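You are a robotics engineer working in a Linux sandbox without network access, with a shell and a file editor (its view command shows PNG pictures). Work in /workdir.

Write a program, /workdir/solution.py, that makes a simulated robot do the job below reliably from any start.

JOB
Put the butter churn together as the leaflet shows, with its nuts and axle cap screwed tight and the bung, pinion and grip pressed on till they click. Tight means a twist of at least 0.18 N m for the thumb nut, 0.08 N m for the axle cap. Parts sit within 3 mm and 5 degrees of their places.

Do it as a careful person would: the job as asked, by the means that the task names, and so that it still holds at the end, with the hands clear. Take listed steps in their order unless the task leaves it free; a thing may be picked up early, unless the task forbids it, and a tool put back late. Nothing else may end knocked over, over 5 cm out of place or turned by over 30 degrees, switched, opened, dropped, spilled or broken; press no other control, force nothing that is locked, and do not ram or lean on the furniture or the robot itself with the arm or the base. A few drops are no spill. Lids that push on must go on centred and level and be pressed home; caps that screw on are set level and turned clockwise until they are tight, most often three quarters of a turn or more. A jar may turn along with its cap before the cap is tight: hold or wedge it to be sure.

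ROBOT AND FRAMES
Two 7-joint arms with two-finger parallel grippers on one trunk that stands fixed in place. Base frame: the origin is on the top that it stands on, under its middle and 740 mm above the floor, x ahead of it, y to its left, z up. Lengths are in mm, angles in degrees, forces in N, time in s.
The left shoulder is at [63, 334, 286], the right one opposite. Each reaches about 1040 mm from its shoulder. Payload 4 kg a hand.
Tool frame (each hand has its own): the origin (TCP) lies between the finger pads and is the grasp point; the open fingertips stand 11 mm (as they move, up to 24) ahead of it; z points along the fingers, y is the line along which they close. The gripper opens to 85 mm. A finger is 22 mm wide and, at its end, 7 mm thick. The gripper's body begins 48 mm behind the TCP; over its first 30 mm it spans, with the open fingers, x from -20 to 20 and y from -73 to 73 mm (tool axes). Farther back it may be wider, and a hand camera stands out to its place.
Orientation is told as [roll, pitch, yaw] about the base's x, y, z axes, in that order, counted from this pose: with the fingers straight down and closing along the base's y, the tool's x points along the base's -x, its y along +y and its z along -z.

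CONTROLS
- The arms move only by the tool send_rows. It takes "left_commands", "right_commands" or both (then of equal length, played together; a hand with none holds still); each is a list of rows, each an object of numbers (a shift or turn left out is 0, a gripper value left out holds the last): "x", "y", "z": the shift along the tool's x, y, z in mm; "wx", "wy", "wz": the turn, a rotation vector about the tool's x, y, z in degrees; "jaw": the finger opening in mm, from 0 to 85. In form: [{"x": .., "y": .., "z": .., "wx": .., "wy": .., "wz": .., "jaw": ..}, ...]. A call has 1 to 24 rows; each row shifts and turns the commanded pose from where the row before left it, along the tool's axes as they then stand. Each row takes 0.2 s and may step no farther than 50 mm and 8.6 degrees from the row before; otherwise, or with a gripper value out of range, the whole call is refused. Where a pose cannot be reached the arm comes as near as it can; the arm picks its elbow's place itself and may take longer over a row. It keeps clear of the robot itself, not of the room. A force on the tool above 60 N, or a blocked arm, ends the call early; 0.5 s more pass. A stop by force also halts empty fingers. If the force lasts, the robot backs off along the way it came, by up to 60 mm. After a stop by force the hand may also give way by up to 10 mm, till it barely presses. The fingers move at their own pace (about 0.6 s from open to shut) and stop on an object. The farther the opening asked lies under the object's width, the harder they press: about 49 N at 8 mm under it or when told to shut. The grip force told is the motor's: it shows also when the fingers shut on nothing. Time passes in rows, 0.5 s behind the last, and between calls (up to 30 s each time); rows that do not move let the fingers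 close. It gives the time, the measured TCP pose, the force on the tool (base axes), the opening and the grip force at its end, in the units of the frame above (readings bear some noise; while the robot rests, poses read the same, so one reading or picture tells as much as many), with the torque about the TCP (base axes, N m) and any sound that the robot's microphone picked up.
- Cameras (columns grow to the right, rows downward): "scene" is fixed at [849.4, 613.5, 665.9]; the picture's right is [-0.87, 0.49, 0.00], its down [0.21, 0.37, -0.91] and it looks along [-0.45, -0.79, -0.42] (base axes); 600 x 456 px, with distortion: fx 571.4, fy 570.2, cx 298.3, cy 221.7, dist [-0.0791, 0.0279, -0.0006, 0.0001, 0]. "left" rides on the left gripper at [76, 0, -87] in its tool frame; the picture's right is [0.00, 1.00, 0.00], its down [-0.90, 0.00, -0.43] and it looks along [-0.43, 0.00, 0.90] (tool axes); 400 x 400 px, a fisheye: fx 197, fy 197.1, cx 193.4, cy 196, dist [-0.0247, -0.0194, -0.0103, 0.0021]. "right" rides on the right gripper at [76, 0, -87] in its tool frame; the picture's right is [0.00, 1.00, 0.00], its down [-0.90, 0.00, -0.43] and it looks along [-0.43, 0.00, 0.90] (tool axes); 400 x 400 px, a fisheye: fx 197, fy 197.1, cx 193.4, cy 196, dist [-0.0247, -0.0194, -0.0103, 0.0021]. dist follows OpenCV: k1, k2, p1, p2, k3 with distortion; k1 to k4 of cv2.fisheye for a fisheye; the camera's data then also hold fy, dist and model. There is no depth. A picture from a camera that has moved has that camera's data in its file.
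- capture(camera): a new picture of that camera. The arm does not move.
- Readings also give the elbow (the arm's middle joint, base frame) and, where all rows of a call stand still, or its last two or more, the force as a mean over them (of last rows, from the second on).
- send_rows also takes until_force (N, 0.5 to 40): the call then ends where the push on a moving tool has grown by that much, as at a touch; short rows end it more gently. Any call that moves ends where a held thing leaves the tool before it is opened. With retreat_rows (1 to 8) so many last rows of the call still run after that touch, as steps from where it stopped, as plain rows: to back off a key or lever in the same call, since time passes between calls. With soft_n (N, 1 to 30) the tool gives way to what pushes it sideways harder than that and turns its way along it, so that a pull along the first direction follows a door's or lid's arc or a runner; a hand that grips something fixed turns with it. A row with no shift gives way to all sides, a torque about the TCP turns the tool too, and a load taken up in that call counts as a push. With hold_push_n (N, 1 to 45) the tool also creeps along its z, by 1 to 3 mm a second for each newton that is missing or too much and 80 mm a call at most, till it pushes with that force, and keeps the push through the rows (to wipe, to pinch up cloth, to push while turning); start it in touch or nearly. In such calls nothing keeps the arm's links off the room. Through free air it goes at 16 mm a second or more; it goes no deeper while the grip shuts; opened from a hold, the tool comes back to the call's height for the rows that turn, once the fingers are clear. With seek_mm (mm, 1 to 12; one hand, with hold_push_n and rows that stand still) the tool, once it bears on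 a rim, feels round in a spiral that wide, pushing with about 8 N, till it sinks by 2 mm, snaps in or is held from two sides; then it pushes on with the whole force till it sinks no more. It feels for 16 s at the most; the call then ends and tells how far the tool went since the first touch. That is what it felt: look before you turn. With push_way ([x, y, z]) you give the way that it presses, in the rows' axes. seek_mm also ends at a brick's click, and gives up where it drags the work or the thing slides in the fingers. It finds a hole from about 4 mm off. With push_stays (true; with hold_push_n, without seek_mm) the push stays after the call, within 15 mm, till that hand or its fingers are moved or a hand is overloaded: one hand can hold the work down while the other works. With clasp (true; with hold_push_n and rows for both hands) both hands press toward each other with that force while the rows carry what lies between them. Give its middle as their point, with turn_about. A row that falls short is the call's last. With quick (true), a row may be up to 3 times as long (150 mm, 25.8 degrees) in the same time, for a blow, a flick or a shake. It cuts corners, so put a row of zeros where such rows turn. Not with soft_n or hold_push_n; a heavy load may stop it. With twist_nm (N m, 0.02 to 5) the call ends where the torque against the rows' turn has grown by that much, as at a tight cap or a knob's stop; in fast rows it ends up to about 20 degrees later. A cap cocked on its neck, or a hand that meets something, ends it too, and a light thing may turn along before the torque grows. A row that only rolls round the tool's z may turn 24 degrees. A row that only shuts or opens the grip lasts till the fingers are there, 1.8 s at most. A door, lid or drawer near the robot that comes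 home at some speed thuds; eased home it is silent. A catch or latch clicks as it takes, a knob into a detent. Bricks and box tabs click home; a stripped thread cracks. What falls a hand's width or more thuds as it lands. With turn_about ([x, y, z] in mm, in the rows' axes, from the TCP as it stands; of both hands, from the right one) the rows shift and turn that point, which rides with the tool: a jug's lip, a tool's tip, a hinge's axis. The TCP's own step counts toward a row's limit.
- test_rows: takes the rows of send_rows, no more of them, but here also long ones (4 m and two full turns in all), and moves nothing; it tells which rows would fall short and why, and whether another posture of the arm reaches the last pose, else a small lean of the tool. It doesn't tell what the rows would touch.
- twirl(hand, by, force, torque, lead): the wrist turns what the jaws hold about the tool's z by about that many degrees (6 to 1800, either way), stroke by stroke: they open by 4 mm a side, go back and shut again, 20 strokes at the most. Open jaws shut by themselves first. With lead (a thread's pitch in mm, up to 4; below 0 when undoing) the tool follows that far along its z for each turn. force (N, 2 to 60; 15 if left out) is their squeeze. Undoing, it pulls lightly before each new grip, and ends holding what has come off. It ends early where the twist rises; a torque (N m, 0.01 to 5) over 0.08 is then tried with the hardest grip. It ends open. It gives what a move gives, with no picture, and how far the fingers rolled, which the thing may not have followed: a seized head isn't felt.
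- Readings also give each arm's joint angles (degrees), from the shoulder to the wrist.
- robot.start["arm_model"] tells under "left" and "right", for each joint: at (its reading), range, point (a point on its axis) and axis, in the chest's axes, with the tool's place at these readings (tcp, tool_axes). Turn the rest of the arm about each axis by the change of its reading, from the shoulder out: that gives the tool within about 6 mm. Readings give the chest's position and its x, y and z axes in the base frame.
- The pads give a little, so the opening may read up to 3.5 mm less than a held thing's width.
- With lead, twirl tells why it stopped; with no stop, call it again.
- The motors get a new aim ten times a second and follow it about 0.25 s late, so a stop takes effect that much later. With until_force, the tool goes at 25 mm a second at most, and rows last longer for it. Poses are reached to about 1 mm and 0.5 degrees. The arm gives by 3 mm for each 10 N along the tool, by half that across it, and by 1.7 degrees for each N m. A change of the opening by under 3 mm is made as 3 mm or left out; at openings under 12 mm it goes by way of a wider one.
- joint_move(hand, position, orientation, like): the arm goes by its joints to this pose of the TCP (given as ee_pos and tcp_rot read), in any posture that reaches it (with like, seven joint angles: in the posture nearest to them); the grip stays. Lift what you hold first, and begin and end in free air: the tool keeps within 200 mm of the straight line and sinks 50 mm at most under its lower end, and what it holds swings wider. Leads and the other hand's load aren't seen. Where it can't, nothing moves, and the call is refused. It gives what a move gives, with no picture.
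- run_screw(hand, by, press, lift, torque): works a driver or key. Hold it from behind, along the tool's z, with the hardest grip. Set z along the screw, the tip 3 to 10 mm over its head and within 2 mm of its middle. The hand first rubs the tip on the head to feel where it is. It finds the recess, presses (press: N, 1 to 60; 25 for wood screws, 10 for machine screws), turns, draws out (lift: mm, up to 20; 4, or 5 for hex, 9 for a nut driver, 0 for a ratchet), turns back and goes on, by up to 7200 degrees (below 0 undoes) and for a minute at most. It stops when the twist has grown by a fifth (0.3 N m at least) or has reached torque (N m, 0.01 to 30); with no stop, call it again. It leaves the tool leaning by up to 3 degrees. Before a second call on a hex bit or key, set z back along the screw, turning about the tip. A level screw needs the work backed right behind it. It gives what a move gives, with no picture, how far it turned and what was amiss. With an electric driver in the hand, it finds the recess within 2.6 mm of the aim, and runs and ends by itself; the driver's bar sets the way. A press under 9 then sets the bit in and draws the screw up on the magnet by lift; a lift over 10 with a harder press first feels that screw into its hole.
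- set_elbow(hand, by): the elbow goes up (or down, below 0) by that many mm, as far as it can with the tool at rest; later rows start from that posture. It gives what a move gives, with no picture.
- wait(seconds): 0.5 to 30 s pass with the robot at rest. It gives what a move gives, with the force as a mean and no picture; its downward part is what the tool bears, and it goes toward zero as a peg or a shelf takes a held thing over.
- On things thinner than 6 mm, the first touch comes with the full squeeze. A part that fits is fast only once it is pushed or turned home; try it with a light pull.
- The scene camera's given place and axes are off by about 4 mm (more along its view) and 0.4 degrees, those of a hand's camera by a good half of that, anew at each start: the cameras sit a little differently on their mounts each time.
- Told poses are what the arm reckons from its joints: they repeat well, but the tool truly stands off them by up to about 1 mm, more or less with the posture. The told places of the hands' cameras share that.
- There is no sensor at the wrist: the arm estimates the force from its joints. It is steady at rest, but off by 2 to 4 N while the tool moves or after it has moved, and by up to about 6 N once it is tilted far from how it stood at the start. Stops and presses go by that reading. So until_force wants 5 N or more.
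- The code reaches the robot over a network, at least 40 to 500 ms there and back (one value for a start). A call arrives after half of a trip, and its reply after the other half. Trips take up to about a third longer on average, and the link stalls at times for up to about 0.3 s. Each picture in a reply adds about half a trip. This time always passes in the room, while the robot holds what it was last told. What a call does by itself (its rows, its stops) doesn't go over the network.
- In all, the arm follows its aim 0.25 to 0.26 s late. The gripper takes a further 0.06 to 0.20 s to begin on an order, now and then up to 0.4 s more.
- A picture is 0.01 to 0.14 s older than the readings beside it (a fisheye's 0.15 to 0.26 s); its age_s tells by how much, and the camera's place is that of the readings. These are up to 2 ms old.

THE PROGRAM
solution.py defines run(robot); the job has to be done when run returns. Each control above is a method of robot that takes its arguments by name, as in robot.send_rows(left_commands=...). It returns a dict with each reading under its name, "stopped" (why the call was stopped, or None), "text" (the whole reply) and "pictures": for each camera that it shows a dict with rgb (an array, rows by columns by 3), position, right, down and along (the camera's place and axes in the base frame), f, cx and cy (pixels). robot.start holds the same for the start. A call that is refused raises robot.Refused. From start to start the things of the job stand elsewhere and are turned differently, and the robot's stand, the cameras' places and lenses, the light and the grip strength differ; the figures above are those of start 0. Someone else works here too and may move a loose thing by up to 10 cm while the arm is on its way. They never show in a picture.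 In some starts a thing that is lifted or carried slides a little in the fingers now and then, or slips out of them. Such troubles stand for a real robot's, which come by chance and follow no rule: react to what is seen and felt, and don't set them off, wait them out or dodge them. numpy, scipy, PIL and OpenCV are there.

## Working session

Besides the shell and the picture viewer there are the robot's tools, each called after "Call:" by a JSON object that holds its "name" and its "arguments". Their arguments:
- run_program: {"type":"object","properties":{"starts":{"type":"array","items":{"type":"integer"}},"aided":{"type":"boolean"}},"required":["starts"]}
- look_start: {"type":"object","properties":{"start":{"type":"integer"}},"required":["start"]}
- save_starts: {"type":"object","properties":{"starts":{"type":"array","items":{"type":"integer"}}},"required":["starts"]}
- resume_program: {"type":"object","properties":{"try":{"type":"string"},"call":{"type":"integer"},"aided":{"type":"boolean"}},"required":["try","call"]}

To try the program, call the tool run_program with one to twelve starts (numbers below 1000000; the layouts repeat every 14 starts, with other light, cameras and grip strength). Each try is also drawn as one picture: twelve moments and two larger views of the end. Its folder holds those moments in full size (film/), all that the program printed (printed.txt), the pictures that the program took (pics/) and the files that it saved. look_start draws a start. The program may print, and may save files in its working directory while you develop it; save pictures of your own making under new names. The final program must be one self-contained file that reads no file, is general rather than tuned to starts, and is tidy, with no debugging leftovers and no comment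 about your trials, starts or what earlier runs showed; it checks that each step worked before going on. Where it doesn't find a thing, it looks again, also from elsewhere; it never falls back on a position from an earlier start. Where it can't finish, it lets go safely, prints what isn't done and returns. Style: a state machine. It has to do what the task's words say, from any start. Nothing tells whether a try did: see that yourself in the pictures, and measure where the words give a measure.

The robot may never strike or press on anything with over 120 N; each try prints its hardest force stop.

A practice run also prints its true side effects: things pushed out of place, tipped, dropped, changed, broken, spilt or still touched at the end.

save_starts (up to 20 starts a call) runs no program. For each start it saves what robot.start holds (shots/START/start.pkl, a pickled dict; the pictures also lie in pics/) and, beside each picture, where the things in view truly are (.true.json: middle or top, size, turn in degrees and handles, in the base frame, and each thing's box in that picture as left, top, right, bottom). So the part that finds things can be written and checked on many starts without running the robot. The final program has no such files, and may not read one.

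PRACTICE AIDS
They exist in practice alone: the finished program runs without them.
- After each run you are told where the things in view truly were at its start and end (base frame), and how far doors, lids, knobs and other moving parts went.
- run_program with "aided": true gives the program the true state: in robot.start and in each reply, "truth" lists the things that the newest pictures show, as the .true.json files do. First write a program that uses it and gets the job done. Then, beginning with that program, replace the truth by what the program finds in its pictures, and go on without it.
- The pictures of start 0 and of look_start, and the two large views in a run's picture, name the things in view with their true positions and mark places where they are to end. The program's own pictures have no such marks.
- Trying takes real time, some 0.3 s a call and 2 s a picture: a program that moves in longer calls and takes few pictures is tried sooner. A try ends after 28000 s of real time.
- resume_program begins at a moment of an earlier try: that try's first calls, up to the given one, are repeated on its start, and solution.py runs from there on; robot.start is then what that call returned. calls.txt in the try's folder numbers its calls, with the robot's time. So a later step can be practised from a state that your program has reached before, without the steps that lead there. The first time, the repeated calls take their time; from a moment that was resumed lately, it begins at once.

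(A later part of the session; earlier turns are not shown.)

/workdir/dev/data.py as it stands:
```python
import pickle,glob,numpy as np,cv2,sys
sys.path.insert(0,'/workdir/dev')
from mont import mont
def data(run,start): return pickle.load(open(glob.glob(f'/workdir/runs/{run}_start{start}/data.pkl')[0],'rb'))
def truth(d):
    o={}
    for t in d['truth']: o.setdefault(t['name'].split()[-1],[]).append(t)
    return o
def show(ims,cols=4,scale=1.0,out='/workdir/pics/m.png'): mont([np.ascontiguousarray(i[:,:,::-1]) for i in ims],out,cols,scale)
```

```bash
cd /workdir && cat dev/src/20_sight.py dev/src/30_search.py; cat dev/falltest.py; cat dev/hooks.py
```

```text
# ---------------------------------------------------------------- pictures

PALM_ROW = 308


def fingertip(opening):
    """How far the fingertips stand ahead of the TCP."""
    return float(np.sqrt(56.9 ** 2 - (opening / 2 - 5.5) ** 2) - 32.2)


def box(x, y, z):
    return np.array(list(itertools.product(x, y, z)), float)


class Sight:
    """A picture of a hand camera. `mount` corrects the camera's told place and axes (mm and degrees, own axes)."""

    def __init__(self, picture, tool_origin, tool_axes, opening, mount):
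        self.picture, self.mount, self.shares = picture, mount, None
        self.tool_origin, self.tool_axes = tool_origin, tool_axes
        self.rgb = picture["rgb"].astype(np.float32)
        grey = self.rgb @ np.float32([0.3, 0.59, 0.11])
        self.tones = np.dstack([grey, 1.5 * (self.rgb[..., 0] - grey), 1.5 * (self.rgb[..., 2] - grey)])
        self.told_axes = Rotation.from_matrix(np.array([picture[k] for k in ("right", "down", "along")]).T).as_matrix()
        self.clear = self.unmasked(opening)

    def unmasked(self, opening):
        """1 where the picture shows the room, 0 outside the lens's circle and on the gripper."""
        height, width = self.rgb.shape[:2]
        clear = np.zeros((height, width), np.uint8)
        cv2.circle(clear, (round(self.picture["cx"]), round(self.picture["cy"])), int(self.picture["f"]), 1, -1)
        clear[:2] = clear[:, :2] = clear[:, -2:] = clear[PALM_ROW:] = 0
        tip, half = fingertip(opening), opening / 2
        for side, border in ((-1, 0), (1, width)):
            pad = box((-9.5, 9.5), (half, half + 7), (tip - 38, tip - 0.5))
            back = np.vstack([box((6,), (half, half + 9), (tip - 19,)), box((7,), (half, half + 15), (tip - 38,))])
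            knuckle = np.array([(7, half + 1, tip - 38), (-9.5, half, tip - 38), (19, half / 2 + 1, -55)])
            pad, back, knuckle = (self.pixels(self.tool_origin + (piece * (1, side, 1)) @ self.tool_axes.T)
                                  for piece in (pad, back, knuckle))
            for outline in (pad, back, np.vstack([knuckle, (border, knuckle[0, 1] - 4), (border, height)])):
                cv2.fillConvexPoly(clear, cv2.convexHull(outline.round().astype(np.int32)), 0)
        return cv2.erode(clear, np.ones((3, 3), np.uint8)).astype(np.float32)

    @property
    def eye(self):
        return np.asarray(self.picture["position"]) + self.told_axes @ self.mount[:3]

    @property
    def axes(self):
        return self.told_axes @ turn(*self.mount[3:])

    def pixels(self, points):
        local = (points - self.eye) @ self.axes
        aside = np.maximum(np.hypot(local[..., 0], local[..., 1]), 1e-9)
        angle = np.arctan2(aside, local[..., 2])
        bent = np.minimum(angle, 1.3) ** 2
        scale = angle * np.polyval([*self.picture["dist"][::-1], 1], bent) / aside
        return np.stack([self.picture["f"] * local[..., 0] * scale + self.picture["cx"],
                         self.picture["fy"] * local[..., 1] * scale + self.picture["cy"]], axis=-1)

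    @staticmethod
    def sample(image, pixels):
        pixels = pixels.astype(np.float32)
        return cv2.remap(image, pixels[..., 0], pixels[..., 1], cv2.INTER_LINEAR)


# ---------------------------------------------------------------- measuring by outlines

PROFILE_STEP = 0.5
FREEDOMS = ("x", "y", "z", "roll", "pitch", "yaw", "swell")


class Edges:
    """The edges that a body should show in a picture, and how much the picture changes across each of them."""

    def __init__(self, sight, body, scene, reach):
        eye = sight.eye
        pace = 2.0 * np.linalg.norm(eye - body.at((0, 0), body.length)) / sight.picture["f"]
        found = [edge for solid in body.solids for edge in solid.edges(body.local(eye), pace)]
        points, ways, outs = (np.vstack(column) @ body.axes.T for column in zip(*found))
        points += body.origin
        pixels = sight.pixels(points)
        slopes = np.stack([(sight.pixels(points + 0.1 * axis) - pixels) / 0.1 for axis in np.eye(3)], axis=-1)
        along = np.einsum("nij,nj->ni", slopes, ways)
        along /= np.linalg.norm(along, axis=1, keepdims=True) + 1e-9
        across = along[:, ::-1] * (1, -1)
        keep = sight.sample(sight.clear, pixels[:, None] + across[:, None] * np.array([[-1.5], [1.5]])).min(1) > 0.9
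        for other in {body, *scene}:
            keep &= ~other.hides(points, eye)
        self.points, self.pixels, self.across = points[keep], pixels[keep], across[keep]
        pull = np.einsum("nij,ni->nj", slopes[keep], self.across)
        degree = np.pi / 180
        self.by_body = np.c_[pull, np.cross(self.points - body.origin, pull) * degree, (pull * outs[keep]).sum(1)]
        self.by_mount = -np.c_[pull @ sight.axes, np.cross(self.points - eye, pull) @ sight.axes * degree]
        self.offsets = np.arange(-reach - 3, reach + 3.01, PROFILE_STEP)
        self.strength = np.zeros((0, len(self.offsets)))
        if keep.any():
            line = self.pixels[:, None] + self.across[:, None] * self.offsets[:, None]
            tones = np.mean([sight.sample(sight.tones, line + along[keep][:, None] * k) for k in (-0.8, 0, 0.8)], 0)
            change = ndimage.gaussian_filter1d(tones, 0.7 / PROFILE_STEP, axis=1, order=1) / PROFILE_STEP
            self.strength = np.linalg.norm(change, axis=2) * sight.sample(sight.clear, line)

    def crests(self):
        """For each place on each profile, whether an edge is there, how sure that is, and its exact offset."""
        before, here, after = self.strength[:, :-2], self.strength[:, 1:-1], self.strength[:, 2:]
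        crest = (here > before) & (here >= after)
        shift = 0.5 * (after - before) / np.maximum(2 * here - before - after, 1e-6)
        return crest * here ** 2 / (here ** 2 + 25), self.offsets[1:-1] + PROFILE_STEP * np.clip(shift, -0.5, 0.5)


def nudge(body, change):
    body.origin = body.origin + change[:3]
    body.axes = turn(*change[3:6]) @ body.axes


def sweep(sights, body, scene, ranges, frame=np.eye(3)):
    """Moves the body to where its edges match best, on a grid of (reach, step) for each named freedom."""
    grid = np.array(list(itertools.product(*(np.arange(-r, r + 1e-6, s) for r, s in ranges.values()))))
    changes = grid @ directions(ranges, frame).T
    scores = np.zeros(len(changes))
    for sight in sights:
        edges = Edges(sight, body, scene, 24)
        sure = ndimage.gaussian_filter1d(edges.crests()[0], 0.9 / PROFILE_STEP, axis=1)
        places = np.rint((changes @ edges.by_body.T - edges.offsets[1]) / PROFILE_STEP).astype(int)
        scores += sure[np.arange(len(sure)), np.clip(places, 0, sure.shape[1] - 1)].sum(1)
    farness = ((grid / [r for r, _ in ranges.values()]) ** 2).sum(1)
    nudge(body, changes[np.argmax(scores * (1 - 0.05 * farness))])


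def directions(names, frame):
    """The named freedoms of a frame as columns of shift, turn and swell in the base's axes."""
    whole = np.eye(7)
    whole[:3, :3] = whole[3:6, 3:6] = frame
    return whole[:, [FREEDOMS.index(name) for name in names]]


def fit(sights, bodies, scene, frame=np.eye(3), mount_spread=None):
    """Fits the outlines of bodies ({body: {freedom: spread}}), and with mount_spread the camera's mount too.
    Returns, for each body, the share of its edges that the pictures show, and their number."""
    moves = [directions(spreads, frame) for spreads in bodies.values()]
    spread = np.array([s for spreads in bodies.values() for s in spreads.values()] + list(mount_spread or ()))
    ends = np.cumsum([0] + [len(spreads) for spreads in bodies.values()])
    total = np.zeros(len(spread))
    for width in (2.0, 1.0, 0.7):
        rows, sures, offsets, owners = [], [], [], []
        for sight, (index, body) in itertools.product(sights, enumerate(bodies)):
            edges = Edges(sight, body, scene, 4)
            row = np.zeros((len(edges.points), len(spread)))
            row[:, ends[index]:ends[index + 1]] = edges.by_body @ moves[index]
            if mount_spread:
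                row[:, -6:] = edges.by_mount
            swell = edges.by_body[:, 6] * (moves[index] @ total[ends[index]:ends[index + 1]])[6]
            sure, offset = edges.crests()
            rows.append(row), sures.append(sure), offsets.append(offset - swell[:, None])
            owners.append(np.full(len(row), index))
        rows, sures, offsets, owners = (np.concatenate(column) for column in (rows, sures, offsets, owners))
        change = np.zeros(len(spread))
        for _ in range(6):
            likely = sures * np.exp(-0.5 * ((offsets - (rows @ change)[:, None]) / width) ** 2)
            weights = likely / (likely.sum(1, keepdims=True) + 0.25)
            change = np.linalg.solve((rows.T * weights.sum(1)) @ rows + np.diag(spread ** -2.0),
                                     rows.T @ (weights * offsets).sum(1) - total / spread ** 2)
        for index, body in enumerate(bodies):
            nudge(body, moves[index] @ change[ends[index]:ends[index + 1]])
        if mount_spread:
            sights[0].mount += change[-6:]
        total += change
    shown = likely.max(1, initial=0)
    return [(shown[owners == i].sum() / max((owners == i).sum(), 1), (owners == i).sum()) for i in range(len(bodies))]


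# ---------------------------------------------------------------- finding by colour

# Colours as the middle and spread of (log red/green, log blue/green), counted from the table's own colour.
COLOURS = {
    "table": (-0.01, 0.01, 0.03, 0.035), "cream": (0.105, -0.04, 0.035, 0.04), "pale": (0.14, -0.18, 0.05, 0.05),
    "wood": (0.28, -0.26, 0.07, 0.1), "brass": (0.29, -0.75, 0.1, 0.22), "red": (0.95, 0.04, 0.28, 0.1),
    "blue": (-0.28, 0.55, 0.14, 0.17), "grey": (0.065, 0.1, 0.035, 0.04),
}
# For each part: its colour, the height at which that shows, and the turns to try.
LOOKS = {
    "base": ("cream", 18, range(-48, 49, 6)), "rack": ("wood", 10, range(-60, 61, 5)),
    "bridge": ("red", 9, range(-180, 180, 6)), "wheel": ("red", 9, (0,)), "lid": ("wood", 11, (0,)),
    "nut": ("brass", 11, (0,)), "pinion": ("steel", 13, (0,)), "cap": ("black", 11, (0,)),
    "grip": ("wood", 26, (0,)), "bung": ("blue", 12, (0,)), "bush": ("brass", 12, (0,)), "pillar": ("wood", 115, (0,)),
}
TABLE, OWN_TABLE = ((0, 460), (-735, 70)), ((0, 476), (-745, -15))
CELL = 2.0


def colour_shares(sight):
    """For each colour, how well each pixel has it."""
    logs = np.log(cv2.GaussianBlur(sight.rgb, (0, 0), 0.7) + 6)
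    tints = np.dstack([logs[..., 0] - logs[..., 1], logs[..., 2] - logs[..., 1], logs[..., 1]])
    spots = sight.pixels(box(np.arange(100, 450, 7), np.arange(-720, 0, 7), (0,)))[None]
    tints -= np.median(sight.sample(tints, spots)[sight.sample(sight.clear, spots) > 0.9], axis=0)
    likely = {name: (1 + (((tints[..., 0] - u) / du) ** 2 + ((tints[..., 1] - v) / dv) ** 2) / 6) ** -4
              for name, (u, v, du, dv) in COLOURS.items()}
    shares = {name: value / (sum(likely.values()) + 0.003) for name, value in likely.items()}
    shares["wood"] += shares["pale"]
    dark = np.clip((-0.25 - tints[..., 2]) / 0.25, 0, 1)
    shares["black"], shares["steel"] = shares["grey"] * dark, shares["grey"] * (1 - 0.8 * dark)
    return shares


def from_above(sights, points, read):
    """Blends what `read(sight, pixels)` gives for the points (rows, columns, 3), trusting steep views most.
    Also tells how well each point is in view, from 0 to 1."""
    total = weights = 0
    for sight in sights:
        pixels, rays = sight.pixels(points), sight.eye - points
        weight = sight.sample(sight.clear, pixels) * (rays[..., 2] / np.linalg.norm(rays, axis=2)).clip(0) ** 6
        total, weights = total + weight * read(sight, pixels), weights + weight
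    return total / (weights + 0.01), np.minimum(weights * 20, 1)


def ground(area, border, z):
    xs, ys = (np.arange(low - border * CELL, high + border * CELL, CELL) for low, high in area)
    return box(xs, ys, (z,)).reshape(len(xs), len(ys), 3)


def peaks(scores, border, count=4):
    inner = scores[border:-border, border:-border]
    found = np.argwhere(inner == ndimage.maximum_filter(inner, 11)) + border
    return sorted(map(tuple, found), key=lambda peak: -scores[peak])[:count]


def footprint(body, half):
    """How far each cell round the origin lies outside the shadow that a body casts straight down."""
    steps = np.arange(-half, half + 1) * CELL
    points = body.local(box(steps, steps, (body.middle[2],)))
    outside = [np.maximum(solid.outside(points), np.maximum(solid.low - points[:, 2], points[:, 2] - solid.high))
               if 45 < body.tilt < 135 else solid.outside(points) for solid in body.solids if solid.shows]
    return np.min(outside, axis=0).reshape(len(steps), -1)


def colour_maps(sights, colour, points, footprints):
    """For each footprint laid on each of the points, the share of a colour in it and in a band round it."""
    for sight in sights:
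        sight.shares = sight.shares or colour_shares(sight)
    share, known = from_above(sights, points, lambda sight, pixels: sight.sample(sight.shares[colour], pixels))
    return [[cv2.filter2D(share * known, -1, mask) / cv2.filter2D(known, -1, mask).clip(0.6 * mask.sum())
             for mask in (np.float32(outside < -1), np.float32((outside > 5) & (outside < 11)))] for outside in footprints]


def outline_maps(sights, points, footprints):
    """For each footprint laid on each of the points, how well the edges in the pictures run along its outline."""
    def edge_ways(sight, pixels):
        slope = doubled_slope(cv2.GaussianBlur(sight.sample(sight.tones, pixels), (0, 0), 0.8))
        return slope.sum(2) / (abs(slope).sum(2) + 4)

    def doubled_slope(image):
        return (np.gradient(image, axis=0) + 1j * np.gradient(image, axis=1)) ** 2

    ways, _ = from_above(sights, points, edge_ways)
    rims = [doubled_slope(outside) * np.exp(-0.5 * ((outside + 1) / 2) ** 2) for outside in footprints]
    return [(cv2.filter2D(ways.real, -1, rim.real) + cv2.filter2D(ways.imag, -1, rim.imag)) / abs(rim).sum() for rim in rims]


def search(sights, kind, area=TABLE, foot=0.0, yaw=None):
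    """The places in an area where a part's colour has the part's shape, as (score, body), best first."""
    if kind == "jar":
        return search_jar(sights, area, foot)
    colour, height, yaws = LOOKS[kind]
    yaws = yaws if yaw is None else (yaw,)
    border = int((radius_of(kind) + 12) / CELL)
    points = ground(area, border, foot + height)
    footprints = [footprint(standing(kind, np.zeros(3), tried), border) for tried in yaws]
    scores = [inner - outer for inner, outer in colour_maps(sights, colour, points, footprints)]
    best, choice = np.max(scores, axis=0), np.argmax(scores, axis=0)
    found = [(best[peak], standing(kind, level(points[peak], foot), yaws[choice[peak]])) for peak in peaks(best, border)]
    if yaw is None and kind in ("lid", "wheel"):
        for _, body in found:
            face_mark(sights, body)
    if yaw is None and kind == "bridge":  # Its arms are nearly alike: only its edges tell which is the short one.
        found = [(score, standing(kind, body.origin, body.yaw + third)) for score, body in found for third in (0, 120, -120)]
    return found


def search_jar(sights, area, foot):
    """The glass has little colour, so this looks for the circle of its rim."""
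    jar = standing("jar", np.zeros(3))
    border = int((radius_of("jar") + 6) / CELL)
    points = ground(area, border, foot + jar.top)
    scores = 2 * outline_maps(sights, points, [footprint(jar, border)])[0]
    return [(scores[peak], standing("jar", level(points[peak], foot))) for peak in peaks(scores, border)]


def search_fallen(sights, kind, area, support):
    """Like search, for a part that may have fallen over. `support` gives the point on which it rests at a place."""
    colour, height, _ = LOOKS[kind]
    border = int((resting(kind, np.zeros(3), 0, 0).length / 2 + 24) / CELL)
    found = []
    for tilt, yaws in ((0, (0,)), (90, range(0, 180, 5) if kind == "pillar" else range(0, 360, 30))):
        points = ground(area, border, 12 if tilt else height)
        footprints = [footprint(resting(kind, np.zeros(3), tilt, yaw), border) for yaw in yaws]
        colours = colour_maps(sights, colour, points, footprints)
        scores = [inner - outer for inner, outer in colours]
        if kind == "pillar":  # It may be on the rack, which has its colour.
            scores = [inner * outline for (inner, _), outline in zip(colours, outline_maps(sights, points, footprints))]
        best, choice = np.max(scores, axis=0), np.argmax(scores, axis=0)
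        found += [(best[peak], resting(kind, support(points[peak]), tilt, yaws[choice[peak]])) for peak in peaks(best, border, 8)]
    return sorted(found, key=lambda entry: -entry[0])


def face_mark(sights, body):
    """Turns the lid to where its filler neck shows, or the wheel to where its crank pin shows."""
    def roughness(sight, pixels):
        return np.linalg.norm(np.gradient(sight.sample(sight.tones, pixels), axis=1), axis=2)

    mark = body.solids[2]
    spokes = np.array([level((mark.x, mark.y), mark.high) + (mark.radius + step) * unit(angle)
                       for angle in range(0, 360, 30) for step in np.arange(-5, 2.1)])
    yaws = np.arange(-180, 180, 3.0)
    points = np.array([body.origin + spokes @ turn(0, 0, yaw).T for yaw in yaws]).reshape(12 * len(yaws), -1, 3)
    rough, _ = from_above(sights, points, roughness)
    body.axes = turn(0, 0, yaws[np.argmax(np.sqrt(rough.sum(1)).reshape(len(yaws), -1).sum(1))])


def measure(sights, body, scene, reach=8.0, rise=0.0):
    """Fits a standing part that is within `reach` sideways and `rise` upward of where it is believed to be.
    Returns the share of its edges that the pictures show."""
    ranges = {"x": (reach, reach / 8), "y": (reach, reach / 8), **({"z": (rise, 1)} if rise else {})}
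    if body.kind in ("base", "rack", "bridge", "lid", "wheel"):
        ranges["yaw"] = (6, 1.5)
    sweep(sights, body, scene, ranges)
    spreads = {name: limit / 2 for name, (limit, _) in ranges.items()}
    shown, count = fit(sights, {body: {**spreads, "swell": 0.2}}, scene)[0]
    return shown if count >= 12 else 0.0




def measure_fallen(sights, body, scene, support):
    """Finds out which way up a part rests near where the search saw it. Returns the share of its edges that the
    pictures show, and the part. A pillar may lie across other things."""
    kind, tried = body.kind, []
    attitudes = [(tilt, yaw) for tilt in (0, *TILTS[kind]) for yaw in (range(0, 360, 20) if tilt % 180 else (0,))]
    for body in [body] if kind == "pillar" else [resting(kind, support(body.middle), *attitude) for attitude in attitudes]:
        ranges, frame = {"x": (6, 0.75), "y": (6, 0.75)}, turn(0, 0, body.yaw)
        spreads = {"x": 2, "y": 2, "swell": 0.2, **({"yaw": 8} if 1 < body.tilt < 179 else {})}
        if kind == "pillar" and body.tilt:
            body.origin = body.origin + 6 * UP
            ranges = {"x": (9, 3), "y": (9, 1.5), "z": (18, 3), "pitch": (12, 2), "yaw": (6, 1.5)}
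            spreads.update(x=4, z=4, pitch=3)
        sweep(sights, body, scene, ranges, frame)
        shown, count = fit(sights, {body: spreads}, scene, frame)[0]
        tried.append(((shown - 0.3) * count, shown if count >= 24 else 0.0, body))
    return max(tried, key=lambda entry: entry[0])[1:]

def run(robot):
    import random
    j = _J[0] = Job(robot); arm = j.right
    rnd = random.Random(int(robot.start['pictures']['scene']['rgb'].sum()))
    def of(kind): return [t for t in _TRUTH[0] if t['name'] in _NAMES and t['name'].split()[-1] == kind]
    def tell(kind):
        _TRUTH[0] = robot.capture(camera='scene')['truth']
        return ' '.join(f"{t['centre']} t{t['tilt']};" for t in of(kind) if kind not in ('pillar', 'nut') or t['tilt'] > 2 or t['centre'][2] != 70)
    try:
        j.survey()
        for gone in ('jar', 'lid'): pass
        for kind in ('grip', 'cap', 'nut', 'pinion', 'pillar', 'bush', 'bung'):
            j.steps = [s for s in LEAFLET if s.kind == kind][::-1]; j.troubles = j.turnings = 0; j.blocked, j.dismissed = [], []
            j.use = lambda arm: None
            try:
                j.choose(); j.take()
                goal = j.placing(level(j.base.origin, 200)); hang = arm.point[2] - arm.part.origin[2]
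                start = arm.pose; up, over = start.at_least(CRUISE + hang), goal.at_least(CRUISE + hang)
                if kind in RACK_FOOT:
                    spot = level(j.part.origin) + rnd.uniform(50, 130) * unit(rnd.uniform(-10, 45))
                    pose = Pose(level(spot, hang + 45), arm.azimuth(spot) + rnd.choice((-90, 90)), -55)
                    arm.travel(pose.at_least(VIEW_HEIGHT))
                else:
                    pose = Pose(level(j.part.origin, hang + rnd.uniform(30, 70)) - (15, 0, 0), arm.azimuth(j.part.origin) + rnd.choice((-90, 90)), -70)
                    arm.travel(pose.at_least(VIEW_HEIGHT))
                for z in range(0, 200, 10):
                    if room_for(pose.moved(z * UP), 50, j.scene()) > 15: break
                arm.go(pose.moved(z * UP), 15)
                arm.let_go(50); robot.wait(seconds=2)
                _log('DROP', kind, tell(kind))
                j.troubles, state, t0 = 1, j.recover, _now()
                while state and state.__name__ not in ('choose', 'finish'):
                    try: state = state()
                    except Trouble as trouble:
                        j.troubles += 1; state = j.recover if j.troubles <= 3 else None
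                _log('DROP   ->', state and state.__name__, 'troubles', j.troubles, 'turnings', j.turnings, f'{_now() - t0:.0f}s', tell(kind))
                if arm.part: arm.let_go(50)
            except Exception as e:
                import traceback
                _log('DROP', kind, 'failed', traceback.format_exc()[-400:]); arm.let_go(40); arm.go(arm.pose.at_least(VIEW_HEIGHT), 20)
    finally:
        _pk.dump(_REC, open('data.pkl', 'wb'))


# ================================================================ DEV HOOKS (not in the final program)
import pickle as _pk, time as _time
np.set_printoptions(precision=1, suppress=True, linewidth=220)
_LOG = open('log.txt', 'w'); _REC = []; _J = [None]; _TRUTH = [[]]; _STATE = ['']
_NAMES = ['axle cap', 'bearing bush', 'churn base', 'churn jar', 'churn lid', 'crank grip', 'filler bung', 'gear bridge', 'gear wheel', 'paddle dasher', 'pillar', 'pinion', 'thumb nut']
def _log(*a): print(*a, file=_LOG, flush=True)
def _now(): return _J[0].link.readings.get('time', 0)
def _true(body):
    if body.solids is WHOLE.get(body.kind):
        ts = [t for t in _TRUTH[0] if t['name'] in _NAMES and t['name'].split()[-1] == body.kind]
        t = min(ts, key=lambda t: np.linalg.norm(body.middle - t['centre']), default=None)
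        return f'{body.kind} mid {body.middle} tilt {body.tilt:.0f} yaw {body.yaw:.0f}' + (f" ERR {body.middle - t['centre']} true tilt {t['tilt']}" if t else '')
    best = None
    for t in _TRUTH[0]:
        if t['name'] in _NAMES and t['name'].split()[-1] == body.kind:
            a = t['yaw'] - 90
            o = level(t['centre'], t['foot_top_z'][0]) + {'base': 10.4, 'bridge': 14.4}.get(body.kind, 0) * unit(a)
            if best is None or np.linalg.norm(o - body.origin) < np.linalg.norm(best[0] - body.origin): best = o, a, t['tilt']
    if best is None: return f'{body.kind} {body.origin} y{body.yaw:.1f}'
    return f'{body.kind} {body.origin} y{body.yaw:.1f} ERR {body.origin - best[0]}' + (f' dy{wrap(body.yaw - best[1]):.1f}' if body.kind in ('base', 'bridge', 'lid', 'wheel') else '') + (f' TILT {best[2]}' if best[2] else '')
_call = Link.call
def _call2(self, control, **k):
    r = _call(self, control, **k)
    if control == 'capture':
        _TRUTH[0] = r.get('truth', [])
    else:
        a = _J[0].arm; rows = k.get('left_commands') or k.get('right_commands') or []
        extra = [x.split('the force on the tool changed')[0] for x in r['text'].split('\n') if not x.startswith(('head pan', 'time', 'left_', 'right_', 'chest', 'left joints', 'right joints'))]
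        opts = {q: v for q, v in k.items() if not q.endswith('commands') and q not in ('push_way', 'turn_about', 'hand')}
        p = a.pose
        _log(f"      . {r['time']} {control[:5]}{len(rows)} {opts or ''} {a.point} h{p.heading:.1f} l{p.lean:.1f} F{a.read('ft_force')} w{a.opening}", *extra)
    return r
Link.call = _call2
_look = Arm.look
def _look2(self):
    s = _look(self); j = _J[0]
    _REC.append(dict(tag=_STATE[0], kind=j.step.kind if j.steps else '', time=_now(), hand=self.hand, pic=s.picture, truth=_TRUTH[0], pos=s.tool_origin, rot=s.tool_axes, w=self.opening, mount=self.mount.copy(),
                     scene=[(b.kind, b.origin.copy(), b.axes.copy()) for b in j.scene()], held=self.part and (self.part.kind, self.part.origin.copy(), self.part.axes.copy()), left=len(j.steps),
                     part=j.part and (j.part.kind, j.part.origin.copy(), j.part.axes.copy())))
    _log(f'    look #{len(_REC) - 1}', _true(self.part) if self.part else '')
    if _STATE[0] == 'find' and j.part:
        for t in _TRUTH[0]:
            if t['name'] in _NAMES and t['name'].split()[-1] == j.part.kind: _log('    TRUTH', t['name'], t['centre'], t['foot_top_z'], 'yaw', t['yaw'], 'tilt', t['tilt'])
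    return s
Arm.look = _look2
_fit = fit
def fit(sights, bodies, *a, **k):
    before = [b.origin.copy() for b in bodies]
    r = _fit(sights, bodies, *a, **k)
    for b, o, (s, n) in zip(bodies, before, r):
        if b.solids is not WHOLE.get(b.kind): _log(f'    fit {s:.2f}/{n} moved {b.origin - o}', _true(b))
    if k.get('mount_spread'): _log('    mount', np.round(sights[0].mount, 2).tolist())
    return r
_search = search
def search(sights, kind, *a):
    r = _search(sights, kind, *a); _log('    search', kind, [f'{s:.2f}@{b.origin[0]:.0f},{b.origin[1]:.0f}' for s, b in r]); return r
_mf = measure_fallen
def measure_fallen(*a):
    r = _mf(*a); _log(f'    fallen {r[0]:.2f}', _true(r[1])); return r
_sf = search_fallen
def search_fallen(*a):
    r = _sf(*a); _log('    search_fallen', [f'{s:.2f}@{b.middle[0]:.0f},{b.middle[1]:.0f}' for s, b in r[:6]]); return r
def _wrap(name):
    f = getattr(Job, name)
    def g(self):
        _STATE[0] = name; t = _time.process_time()
        _log(f'{name} {self.step.kind if self.steps else ""} t={_now()}')
        try: return f(self)
        except Trouble as e:
            _log(f'  TROUBLE in {name}: {e}'); raise
        finally:
            if _time.process_time() - t > 3: _log(f'  cpu {_time.process_time() - t:.1f}')
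    g.__name__ = name; setattr(Job, name, g)
for _n in STATES: _wrap(_n)
_print = print
def print(*a, **k):
    _print(*a, **k)
    if 'file' not in k and ':' not in str(a[0]): _log('  TROUBLE in check:', *a)
def run(robot):
    _J[0] = Job(robot)
    try:
        _J[0].run()
        for t in robot.capture(camera='scene').get('truth', []):
            if t['name'] in _NAMES: _log('FINAL', t['name'].split()[-1], *t['centre'][:2], t['foot_top_z'][0], t['yaw'], t['tilt'])
    finally:
        _log('END', _now(), 'left', len(_J[0].steps)); _pk.dump(_REC, open('data.pkl', 'wb'))
```

```bash
cd /workdir && grep -n "DROP\|TROUBLE\|^inspect\|^pick_up\|^stand_up\|fallen" runs/027_start0/log.txt | grep -v search_fallen | cut -c1-190 | sed -n 1,110p
```

```text
103:DROP grip [247.0, -100.0, 9.0] t82;
145:    fallen 0.62 grip mid [ 246.2 -100.2    9.4] tilt 83 yaw -30 ERR [-0.8 -0.2  0.4] true tilt 82
146:    fallen 0.48 grip mid [246.3 -97.4   9.4] tilt 83 yaw 140 ERR [-0.7  2.6  0.4] true tilt 82
147:    fallen 0.42 grip mid [ 116.5 -712.8   19.9] tilt 83 yaw -121 ERR [-130.5 -612.8   10.9] true tilt 82
148:    fallen 0.55 grip mid [343.5 -10.4   9.4] tilt 83 yaw 2 ERR [96.5 89.6  0.4] true tilt 82
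149:    fallen 0.51 grip mid [ 130.7 -666.3   19.9] tilt 83 yaw 44 ERR [-116.3 -566.3   10.9] true tilt 82
150:    fallen 0.56 grip mid [343.  -11.3   9.4] tilt 83 yaw 7 ERR [96.  88.7  0.4] true tilt 82
152:inspect grip t=114.8
170:    fallen 0.72 grip mid [ 245.7 -100.1    9.4] tilt 83 yaw -30 ERR [-1.3 -0.1  0.4] true tilt 82
171:pick_up grip t=156.3
181:stand_up grip t=177.1
194:inspect grip t=208.5
214:    fallen 0.58 grip mid [ 398.8 -558.5   20. ] tilt 0 yaw 0 ERR [-0.2  0.5  0. ] true tilt 0
216:DROP   -> choose troubles 1 turnings 1 170s [399.0, -559.0, 20.0] t0;
243:DROP cap [364.0, -514.0, 12.0] t90;
285:    fallen 0.68 cap mid [ 363.8 -513.8   11.7] tilt 90 yaw 161 ERR [-0.2  0.2 -0.3] true tilt 90
286:    fallen 0.68 cap mid [ 363.8 -513.8   11.7] tilt 90 yaw 161 ERR [-0.2  0.2 -0.3] true tilt 90
288:inspect cap t=323.2
308:    fallen 0.52 cap mid [ 363.6 -513.6   11.7] tilt 90 yaw -18 ERR [-0.4  0.4 -0.3] true tilt 90
309:pick_up cap t=367.0
310:  TROUBLE in pick_up: the cap has fallen over and cannot be stood up
352:  TROUBLE in find: the cap is not to be seen
394:  TROUBLE in find: the cap is not to be seen
395:DROP   -> None troubles 4 turnings 1 152s [364.0, -514.0, 12.0] t90;
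424:DROP nut [431.0, -421.0, 7.0] t0; [353.0, -447.0, 7.0] t0;
473:    fallen 0.72 nut mid [ 353.1 -446.1    7. ] tilt 0 yaw 0 ERR [0.1 0.9 0. ] true tilt 0
474:    fallen 0.72 nut mid [ 353.1 -446.1    7. ] tilt 0 yaw 0 ERR [0.1 0.9 0. ] true tilt 0
476:inspect nut t=515.7
495:    fallen 0.59 nut mid [ 353.  -446.4    7. ] tilt 0 yaw 0 ERR [0.  0.6 0. ] true tilt 0
497:DROP   -> choose troubles 1 turnings 0 81s [431.0, -421.0, 7.0] t0; [353.0, -447.0, 7.0] t0;
526:DROP pinion [336.0, -431.0, 12.0] t177;
568:    fallen 0.50 pinion mid [ 336.2 -431.    11.5] tilt 180 yaw 0 ERR [ 0.2 -0.  -0.5] true tilt 177
569:    fallen 0.50 pinion mid [ 336.2 -431.    11.5] tilt 180 yaw 0 ERR [ 0.2 -0.  -0.5] true tilt 177
571:inspect pinion t=632.6
590:    fallen 0.39 pinion mid [ 335.8 -430.4   11.5] tilt 180 yaw 0 ERR [-0.2  0.6 -0.5] true tilt 177
591:pick_up pinion t=670.3
602:stand_up pinion t=692.4
613:inspect pinion t=715.6
633:    fallen 0.35 pinion mid [ 404.  -362.8   11.5] tilt 180 yaw 0 ERR [ 0.   0.2 -0.5] true tilt 180
634:pick_up pinion t=753.7
643:stand_up pinion t=776.1
654:inspect pinion t=800.8
674:    fallen 0.32 pinion mid [ 407.6 -372.2   16.5] tilt 90 yaw -164
675:pick_up pinion t=838.5
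684:stand_up pinion t=858.7
692:inspect pinion t=878.6
712:    fallen 0.36 pinion mid [ 410.  -352.8   11.5] tilt 180 yaw 0 ERR [ 0.   0.2 -0.5] true tilt 180
713:pick_up pinion t=914.9
725:stand_up pinion t=939.4
735:inspect pinion t=962.9
755:    fallen 0.31 pinion mid [ 417.3 -365.1   14.4] tilt 123 yaw -135 ERR [0.3 0.9 0.4] true tilt 123
756:pick_up pinion t=1001.1
767:stand_up pinion t=1026.5
776:inspect pinion t=1045.2
796:    fallen 0.33 pinion mid [ 419.3 -349.    14.4] tilt 123 yaw -90 ERR [0.3 1.  0.4] true tilt 121
797:pick_up pinion t=1082.3
808:stand_up pinion t=1107.1
810:  TROUBLE in stand_up: the pinion slipped out of the fingers
852:    fallen 0.50 pinion mid [ 393.1 -318.9   11.5] tilt 0 yaw 0 ERR [-0.9  0.1 -0.5] true tilt 0
853:    fallen 0.50 pinion mid [ 393.1 -319.    11.5] tilt 0 yaw 0 ERR [-0.9  0.  -0.5] true tilt 0
854:    fallen 0.14 pinion mid [  95.9 -333.8   11.5] tilt 180 yaw 0 ERR [-298.1  -14.8   -0.5] true tilt 0
856:inspect pinion t=1143.9
876:    fallen 0.41 pinion mid [ 394.4 -318.6   11.5] tilt 0 yaw 0 ERR [ 0.4  0.4 -0.5] true tilt 0
878:DROP   -> choose troubles 2 turnings 6 597s [394.0, -319.0, 12.0] t0;
902:DROP pillar [101.0, -662.0, 19.0] t90;
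959:    fallen 0.64 pillar mid [ 101.  -661.6   21.1] tilt 90 yaw 9 ERR [0.  0.4 2.1] true tilt 90
961:inspect pillar t=1261.3
978:    fallen 0.70 pillar mid [ 100.3 -661.7   18.2] tilt 89 yaw 9 ERR [-0.7  0.3 -0.8] true tilt 90
979:pick_up pillar t=1288.9
980:  TROUBLE in pick_up: the pillar has fallen over and cannot be stood up
1037:DROP   -> choose troubles 2 turnings 1 96s [101.0, -662.0, 19.0] t90;
1064:DROP bush [241.0, -687.0, 9.0] t68;
1106:    fallen 0.57 bush mid [ 241.2 -687.4    9.8] tilt 68 yaw -114 ERR [ 0.2 -0.4  0.8] true tilt 68
1107:    fallen 0.57 bush mid [ 241.2 -687.4    9.8] tilt 68 yaw -114 ERR [ 0.2 -0.4  0.8] true tilt 68
1109:inspect bush t=1396.5
1129:    fallen 0.58 bush mid [ 241.3 -687.2    9.8] tilt 68 yaw -119 ERR [ 0.3 -0.2  0.8] true tilt 68
1130:pick_up bush t=1443.2
1140:stand_up bush t=1462.1
1150:inspect bush t=1487.7
1170:    fallen 0.63 bush mid [ 339.8 -679.4    9. ] tilt 0 yaw 0 ERR [-0.2  0.6  0. ] true tilt 0
1172:DROP   -> choose troubles 1 turnings 1 168s [340.0, -680.0, 9.0] t0;
1192:  TROUBLE in take: the hand met something over the bung
1193:DROP bung failed ver.heading, over.lean), over)
```

```bash
cd /workdir && sed -n '591,613p;634,654p;675,692p;713,735p;756,776p;797,811p' runs/027_start0/log.txt | cut -c1-200
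```

```text
pick_up pinion t=670.3
      . 676.0 send_15  [ 345.2 -438.7  240.5] h-44.8 l35.2 F[0.4 0.5 0.5] w46.9
      . 677.0 send_2  [ 343.  -438.5  240. ] h-45.2 l35.1 F[0.5 0.1 0.5] w46.9
      . 682.4 send_24 {'until_force': 10} [ 342.9 -438.   122.3] h-45.2 l35.1 F[-0.3  0.8  0.5] w46.9
      . 685.4 send_12 {'until_force': 10} [ 342.7 -437.5   63.6] h-45.2 l35.2 F[-0.7  1.7  0.4] w46.9
      . 686.2 send_1  [ 343.7 -438.    63.7] h-45.2 l35.1 F[-0.5  1.6  0. ] w46.9
      . 688.2 send_7 {'until_force': 10} [ 344.1 -438.7   31.1] h-45.3 l35.2 F[-0.4  2.   0.1] w46.9
      . 688.9 send_1  [ 344.1 -438.7   30.4] h-45.2 l35.1 F[ 0.   2.  -0.3] w46.9
      . 689.8 send_1  [ 344.1 -438.8   28.9] h-44.7 l34.7 F[-0.2  2.   0.1] w46.9
      . 691.0 send_1  [ 343.8 -438.9   29.4] h-44.9 l34.8 F[ 0.8  0.9 -0.5] w34.3
      . 692.4 send_4  [ 343.8 -438.4   54.4] h-44.8 l34.7 F[ 1.1  0.7 -1.5] w34.3
stand_up pinion t=692.4
      . 697.9 send_24  [ 410.  -322.2  240.3] h-91.6 l-41.3 F[ 0.2  1.4 -0.5] w34.3
      . 698.8 send_2  [ 410.3 -322.4  240.8] h-91.7 l-54.7 F[ 2.   0.5 -0.5] w34.3
      . 699.8 send_2  [ 410.3 -322.5  239.5] h-91.7 l-55.1 F[ 1.4  1.4 -1.2] w34.3
      . 705.2 send_24 {'until_force': 10} [ 410.5 -321.5  120.8] h-91.7 l-55.1 F[ 0.   0.9 -1. ] w34.3
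      . 709.2 send_17 {'until_force': 10} [ 410.9 -320.1   35.9] h-91.8 l-55.0 F[-0.5  0.2 -1.4] w34.3
      . 709.9 send_1  [ 410.3 -321.5   36.9] h-91.8 l-55.0 F[-0.1  0.2 -1.4] w34.3
      . 710.7 send_1  [ 410.2 -321.7   36.6] h-91.8 l-55.0 F[ 0.   0.2 -1.5] w34.3
      . 713.1 send_9 {'until_force': 6} [ 410.2 -322.2   28.4] h-91.8 l-55.0 F[0.4 0.9 0.1] w34.3 stopped in row 9 (right hand): 
      . 714.1 send_1  [ 410.3 -322.2   28.4] h-91.8 l-55.0 F[ 0.6  0.8 -0.1] w47.3
      . 715.6 send_5  [ 410.2 -321.8   73.7] h-91.8 l-55.0 F[0.5 1.4 0.1] w47.3
inspect pinion t=715.6
pick_up pinion t=753.7
      . 761.0 send_21  [ 416.5 -362.5  240.4] h0.2 l35.1 F[0.9 0.2 0.1] w47.3
      . 762.0 send_2  [ 415.2 -362.7  239.1] h0.2 l35.2 F[-0.2  0.6  0. ] w47.3
      . 767.4 send_24 {'until_force': 10} [ 415.3 -362.3  121.9] h0.2 l35.2 F[0.6 1.4 0. ] w47.3
      . 770.3 send_12 {'until_force': 10} [ 415.5 -362.3   63.7] h0.2 l35.2 F[0.3 1.6 0.1] w47.3
      . 772.3 send_7 {'until_force': 10} [ 415.6 -362.6   30.6] h0.1 l35.2 F[-0.1  1.9  0.4] w47.3
      . 773.1 send_1  [ 415.6 -362.3   29.7] h0.1 l35.2 F[0.3 1.9 0.5] w47.3
      . 774.8 send_1  [ 415.5 -362.6   29.7] h-0.3 l35.2 F[0.1 2.  0.6] w34.3
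      . 776.1 send_4  [ 415.1 -362.6   55. ] h-0.3 l35.1 F[ 0.2  0.6 -1.3] w34.3
stand_up pinion t=776.1
      . 781.5 send_24  [ 410.6 -331.7  239.1] h-93.0 l-0.3 F[-1.1  0.1 -1.4] w34.3
      . 783.7 send_8  [ 411.2 -331.1  239.3] h-92.9 l-55.2 F[ 1.3  1.5 -1.4] w34.3
      . 784.7 send_2  [ 410.6 -332.5  239.9] h-93.4 l-55.0 F[ 0.7  1.1 -1.3] w34.3
      . 790.1 send_24 {'until_force': 10} [ 410.7 -332.5  119.7] h-93.4 l-55.1 F[ 2.   1.  -1.1] w34.3
      . 794.1 send_17 {'until_force': 10} [ 410.3 -332.8   33.7] h-93.4 l-55.1 F[-0.3  0.9 -0.6] w34.3
      . 794.9 send_1  [ 411.9 -332.4   35.9] h-93.4 l-55.0 F[ 0.   0.8 -0.6] w34.3
      . 795.6 send_1  [ 410.6 -331.7   36.2] h-93.0 l-54.8 F[0.9 0.4 0.1] w34.3
      . 798.0 send_9 {'until_force': 6} [ 411.2 -331.5   28.6] h-93.0 l-54.8 F[0.9 1.6 0.3] w34.3 stopped in row 9 (right hand): 
      . 799.2 send_1  [ 411.2 -331.4   28.6] h-92.9 l-54.8 F[1.1 1.3 0.1] w47.3
      . 800.8 send_5  [ 410.6 -331.6   73.9] h-92.8 l-54.8 F[ 0.9  1.  -0.6] w47.3
inspect pinion t=800.8
pick_up pinion t=838.5
      . 843.7 send_12  [ 416.7 -369.8  239.8] h15.8 l-0.3 F[0.  0.9 0.1] w47.3
      . 844.7 send_2  [ 416.7 -370.1  239.6] h15.8 l-0.2 F[-0.1  0.8 -0.3] w47.3
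      . 850.1 send_24 {'until_force': 10} [ 416.5 -370.1  121.5] h15.7 l-0.2 F[-1.2  1.5 -0.6] w46.9
      . 852.9 send_11 {'until_force': 10} [ 415.8 -369.8   68.1] h15.8 l-0.2 F[-0.5  1.2  0.4] w46.9
      . 854.8 send_7 {'until_force': 10} [ 416.2 -369.9   33.4] h15.7 l-0.2 F[ 0.2  1.7 -0.8] w46.9
      . 855.6 send_1  [ 416.9 -370.    32.7] h15.7 l0.1 F[-0.1  1.6 -0.7] w46.9
      . 857.3 send_1  [ 416.8 -370.1   32.7] h15.7 l0.1 F[ 0.   1.7 -0.7] w34.7
      . 858.7 send_4  [ 416.2 -370.    57.4] h15.8 l0.1 F[ 0.9  0.6 -1.2] w34.7
stand_up pinion t=858.7
      . 863.5 send_21  [ 410.6 -360.5  239.5] h-93.2 l0.2 F[-0.9 -0.1 -1.3] w34.7
      . 864.5 send_2  [ 410.  -359.   240.4] h-93.0 l-0.1 F[-0.8  0.  -0.7] w34.7
      . 869.8 send_24 {'until_force': 10} [ 409.7 -359.   120.1] h-93.1 l-0.1 F[-0.2  0.3 -1.3] w34.7
      . 873.6 send_16 {'until_force': 10} [ 409.6 -358.8   40.1] h-93.0 l-0.1 F[-0.6  1.1 -2. ] w34.7
      . 875.9 send_9 {'until_force': 6} [ 410.2 -359.4   33. ] h-93.0 l-0.1 F[-1.3  1.5 -0.4] w34.7 stopped in row 9 (right hand): 
      . 876.9 send_1  [ 410.2 -359.4   33. ] h-93.0 l-0.1 F[-0.7  1.5 -0.9] w47.6
      . 878.6 send_5  [ 409.7 -359.3   78. ] h-93.0 l-0.1 F[-0.4  0.7 -0.9] w47.6
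inspect pinion t=878.6
pick_up pinion t=914.9
      . 922.0 send_20  [ 421.2 -353.1  240.3] h0.1 l35.0 F[ 0.3  0.4 -0.3] w47.6
      . 923.0 send_2  [ 421.6 -352.2  239. ] h0.1 l34.8 F[0.4 0.6 0.2] w47.6
      . 928.3 send_24 {'until_force': 10} [ 422.6 -351.9  119. ] h0.1 l34.9 F[0.3 1.3 1. ] w47.6
      . 931.1 send_11 {'until_force': 10} [ 422.4 -351.7   63.6] h0.1 l34.9 F[ 0.7  1.9 -0.2] w47.6
      . 932.0 send_1  [ 422.  -352.9   63.8] h0.1 l34.8 F[1.2 2.1 0.1] w47.6
      . 934.0 send_7 {'until_force': 10} [ 421.5 -352.8   31.2] h0.1 l34.9 F[0.1 1.  0.4] w47.6
      . 934.7 send_1  [ 422.6 -352.7   30.1] h0.1 l35.0 F[-0.3  0.2  0.3] w47.6
      . 935.5 send_1  [ 421.4 -352.1   29.7] h0.1 l35.1 F[-0.6  0.6  0.3] w47.6
      . 936.3 send_1  [ 421.4 -352.3   28.4] h-0.2 l35.0 F[ 0.3  2.  -0.1] w47.6
      . 938.0 send_1  [ 421.1 -353.3   29. ] h-0.1 l34.9 F[-0.2  1.4 -0.2] w34.7
      . 939.4 send_4  [ 421.  -353.2   54.1] h-0.1 l34.8 F[0.5 2.1 0.1] w34.7
stand_up pinion t=939.4
      . 944.8 send_24  [ 412.5 -332.2  239.4] h-93.4 l-0.1 F[-0.9  0.1 -1.5] w34.7
      . 946.9 send_8  [ 413.  -331.7  240.1] h-93.5 l-55.1 F[ 0.3  0.4 -0.1] w34.7
      . 947.9 send_2  [ 410.8 -333.6  239.6] h-93.0 l-54.9 F[ 1.3  1.  -1. ] w34.7
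      . 953.3 send_24 {'until_force': 10} [ 409.5 -333.7  118.3] h-93.1 l-55.0 F[ 1.2  0.9 -0.7] w34.7
      . 957.3 send_17 {'until_force': 10} [ 409.9 -334.4   33.2] h-93.0 l-54.9 F[ 1.6  1.4 -0.9] w34.7
      . 958.0 send_1  [ 410.8 -332.6   35.6] h-93.6 l-54.9 F[ 0.3  1.1 -1.1] w34.7
      . 960.4 send_9 {'until_force': 6} [ 411.  -332.1   28.2] h-93.5 l-54.9 F[0.4 2.1 0.8] w34.7 stopped in row 9 (right hand): 
      . 961.4 send_1  [ 411.  -332.1   28.2] h-93.5 l-54.9 F[0.1 1.6 0.1] w47.6
      . 962.9 send_5  [ 411.1 -332.    73.6] h-93.5 l-54.8 F[0.7 0.8 0.1] w47.6
inspect pinion t=962.9
pick_up pinion t=1001.1
      . 1008.2 send_24  [ 417.4 -358.7  239. ] h-75.0 l0.3 F[-0.3  0.6 -0.7] w47.6
      . 1010.6 send_8  [ 419.7 -363.2  239.1] h-134.6 l0.0 F[ 0.1  0.7 -1.4] w47.6
      . 1011.6 send_2  [ 419.4 -364.   240.3] h-134.5 l0.0 F[ 0.1  0.7 -1.1] w47.6
      . 1016.9 send_24 {'until_force': 10} [ 418.9 -363.5  122.4] h-134.4 l-0.1 F[-0.6  0.8 -0.6] w47.6
      . 1019.7 send_11 {'until_force': 10} [ 418.8 -364.    68. ] h-134.5 l-0.1 F[0.9 0.4 0.1] w47.6
      . 1021.7 send_7 {'until_force': 10} [ 418.9 -364.3   36.1] h-134.5 l-0.1 F[0.  1.5 0.3] w47.6
      . 1022.5 send_1  [ 419.6 -363.    33.6] h-134.5 l0.1 F[ 0.5  1.2 -0.3] w47.6
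      . 1023.2 send_1  [ 419.5 -363.2   33.6] h-134.5 l0.1 F[0.7 1.1 0. ] w47.6
      . 1024.9 send_1  [ 418.4 -363.3   33.6] h-134.4 l0.0 F[-0.2  1.7  0.2] w34.0
      . 1026.5 send_4  [ 419.1 -363.2   58.9] h-134.4 l0.0 F[ 1.4 -0.3 -2. ] w34.0
stand_up pinion t=1026.5
      . 1029.4 send_12  [ 419.6 -346.8  239.5] h-93.2 l-0.3 F[ 0.2  0.1 -0.5] w34.0
      . 1030.4 send_2  [ 420.  -348.1  240.6] h-93.3 l-0.3 F[ 0.2  0.5 -0.2] w34.0
      . 1035.8 send_24 {'until_force': 10} [ 420.1 -348.5  120.2] h-93.4 l0.2 F[-0.3  0.2 -0.6] w34.0
      . 1039.6 send_16 {'until_force': 10} [ 420.3 -348.4   40.3] h-93.3 l0.1 F[ 1.2 -0.3 -1.2] w34.0
      . 1040.3 send_1  [ 420.1 -347.8   41. ] h-93.4 l0.1 F[ 1.1  0.  -0.7] w34.0
      . 1042.7 send_9 {'until_force': 6} [ 419.9 -347.7   33.6] h-93.4 l0.2 F[-0.3  0.2 -0.9] w34.0 stopped in row 9 (right hand): 
      . 1043.7 send_1  [ 419.8 -347.7   33.5] h-93.4 l0.2 F[-0.2  0.5 -1.2] w46.9
      . 1045.2 send_5  [ 419.8 -347.6   78.6] h-93.4 l0.2 F[ 0.5  0.7 -1.2] w46.9
inspect pinion t=1045.2
pick_up pinion t=1082.3
      . 1089.6 send_24  [ 419.3 -353.   239.6] h-68.2 l0.0 F[ 0.4  1.5 -1. ] w46.9
      . 1091.7 send_8  [ 419.5 -354.8  240. ] h-90.5 l34.8 F[ 1.2  0.8 -0.8] w46.9
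      . 1092.7 send_2  [ 419.4 -354.6  239.5] h-90.4 l34.7 F[ 0.8  0.6 -0.9] w46.9
      . 1098.1 send_24 {'until_force': 10} [ 419.1 -354.8  122.1] h-90.4 l34.7 F[ 1.1  1.3 -0.4] w46.9
      . 1101.1 send_12 {'until_force': 10} [ 419.  -354.8   63.4] h-90.4 l34.8 F[ 0.1  1.4 -0.5] w46.9
      . 1103.0 send_7 {'until_force': 10} [ 419.3 -354.4   31. ] h-90.4 l34.8 F[ 0.   0.7 -1.9] w46.9
      . 1103.8 send_1  [ 418.9 -354.3   30. ] h-90.4 l34.8 F[-0.5  0.6 -1.6] w46.9
      . 1104.6 send_1  [ 419.2 -355.3   28.8] h-90.5 l35.3 F[ 0.1  0.8 -2.3] w46.9
      . 1105.8 send_1  [ 419.  -355.3   28.9] h-90.5 l35.3 F[-0.3  0.5 -1.9] w34.3
      . 1107.1 send_4  [ 419.3 -354.6   54.6] h-90.4 l35.2 F[-1.3  0.7 -2.4] w34.3
stand_up pinion t=1107.1
      . 1108.5 send_20  [ 419.2 -355.3  201.7] h-90.6 l34.9 F[ 0.   1.1 -0.2] w0.0 heard: thud stopped in row 5 (right hand): the held thing left the tool; the commanded pose is now the measured one
  TROUBLE in stand_up: the pinion slipped out of the fingers
recover pinion t=1108.5
```

```bash
cd /workdir && cat dev/vis.py | head -50; cat dev/build.py; sed -n '288,310p' runs/027_start0/log.txt | grep look
```

```text
import glob,sys,pickle
sys.path.insert(0,'/workdir/dev')
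from data import data,truth,show
for _f in sorted(glob.glob('/workdir/dev/src/[0-3]*.py')): exec(compile(open(_f).read(),_f,'exec'))
np.set_printoptions(precision=2,suppress=True,linewidth=200)
def sight(d,mount): return Sight(d['pic'],d['pos'],d['rot'],d['w'],mount)
NAMES=['axle cap', 'bearing bush', 'churn base', 'churn jar', 'churn lid', 'crank grip', 'filler bung', 'gear bridge', 'gear wheel', 'paddle dasher', 'pillar', 'pinion', 'thumb nut']
OFF={'base':10.4,'bridge':14.4}
def true_bodies(tr):
    out=[]
    for t in tr:
        if t['name'] not in NAMES: continue
        k=t['name'].split()[-1]; a=t['yaw']-90
        out.append(standing(k,level(t['centre'],t['foot_top_z'][0])+OFF.get(k,0)*unit(a),a))
    ps=sorted([b for b in out if b.kind=='pillar' and 5<b.origin[2]<15],key=lambda b:b.origin[1])
    if len(ps)==3:
        r=standing('rack',[0,0,0],ps[0].yaw); r.origin=level(np.mean([p.origin for p in ps],0))-r.axes@level(RACK_PILLARS[1]); out.append(r)
    return out
def overlay(s,bodies,scene=None,half=None,size=500,centre=None,mask=True,dots=True):
    pts=[Edges(s,b,scene if scene is not None else bodies,4) for b in bodies]
    px=np.vstack([e.pixels for e in pts])
    if centre is None: centre=(px.min(0)+px.max(0))/2 if len(px) else np.array([200,200])
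    if half is None: half=max((px.max(0)-px.min(0)).max()/2+10,20) if len(px) else 200
    k=size/(2*half); M=np.array([[k,0,size/2-k*centre[0]],[0,k,size/2-k*centre[1]]])
    im=cv2.warpAffine(s.picture['rgb'],M,(size,size),flags=cv2.INTER_CUBIC)
    if mask:
        m=cv2.warpAffine(s.clear,M,(size,size))>0.5; c,_=cv2.findContours(m.astype(np.uint8),cv2.RETR_LIST,cv2.CHAIN_APPROX_NONE); cv2.drawContours(im,c,-1,(255,0,255),1)
    if dots:
        for p in px@M[:,:2].T+M[:,2]: cv2.circle(im,(int(p[0]*16),int(p[1]*16)),20,(0,255,255),-1,cv2.LINE_AA,4)
    return im
def label(im,t): cv2.putText(im,str(t),(3,14),0,0.5,(255,255,0),1); return im
import glob,sys,re
src='\n\n'.join(open(f).read().rstrip('\n')+'\n' for f in sorted(glob.glob('/workdir/dev/src/*.py')))
if 'final' not in sys.argv:
    job=open('/workdir/dev/src/60_job.py').read()
    names=set(re.findall(r'    def (\w+)\(self\):',job))-{'run','step','base','look_round','heading'}
    states=sorted(n for n in names if re.search(r'self\.'+n+r'\b(?!\()',job) and not re.search(r'@property\n    def '+n+r'\(',job))
    src+=f'\n\nSTATES = {states}\n'+open('/workdir/dev/hooks.py').read()
    for a in sys.argv[1:]: src+='\n'+open(a).read()
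open('/workdir/solution.py','w').write(src)
compile(src,'solution.py','exec'); print(len(src.splitlines()),'lines', states if 'final' not in sys.argv else '')
    look #30 
    look #31 
    look #32 
```

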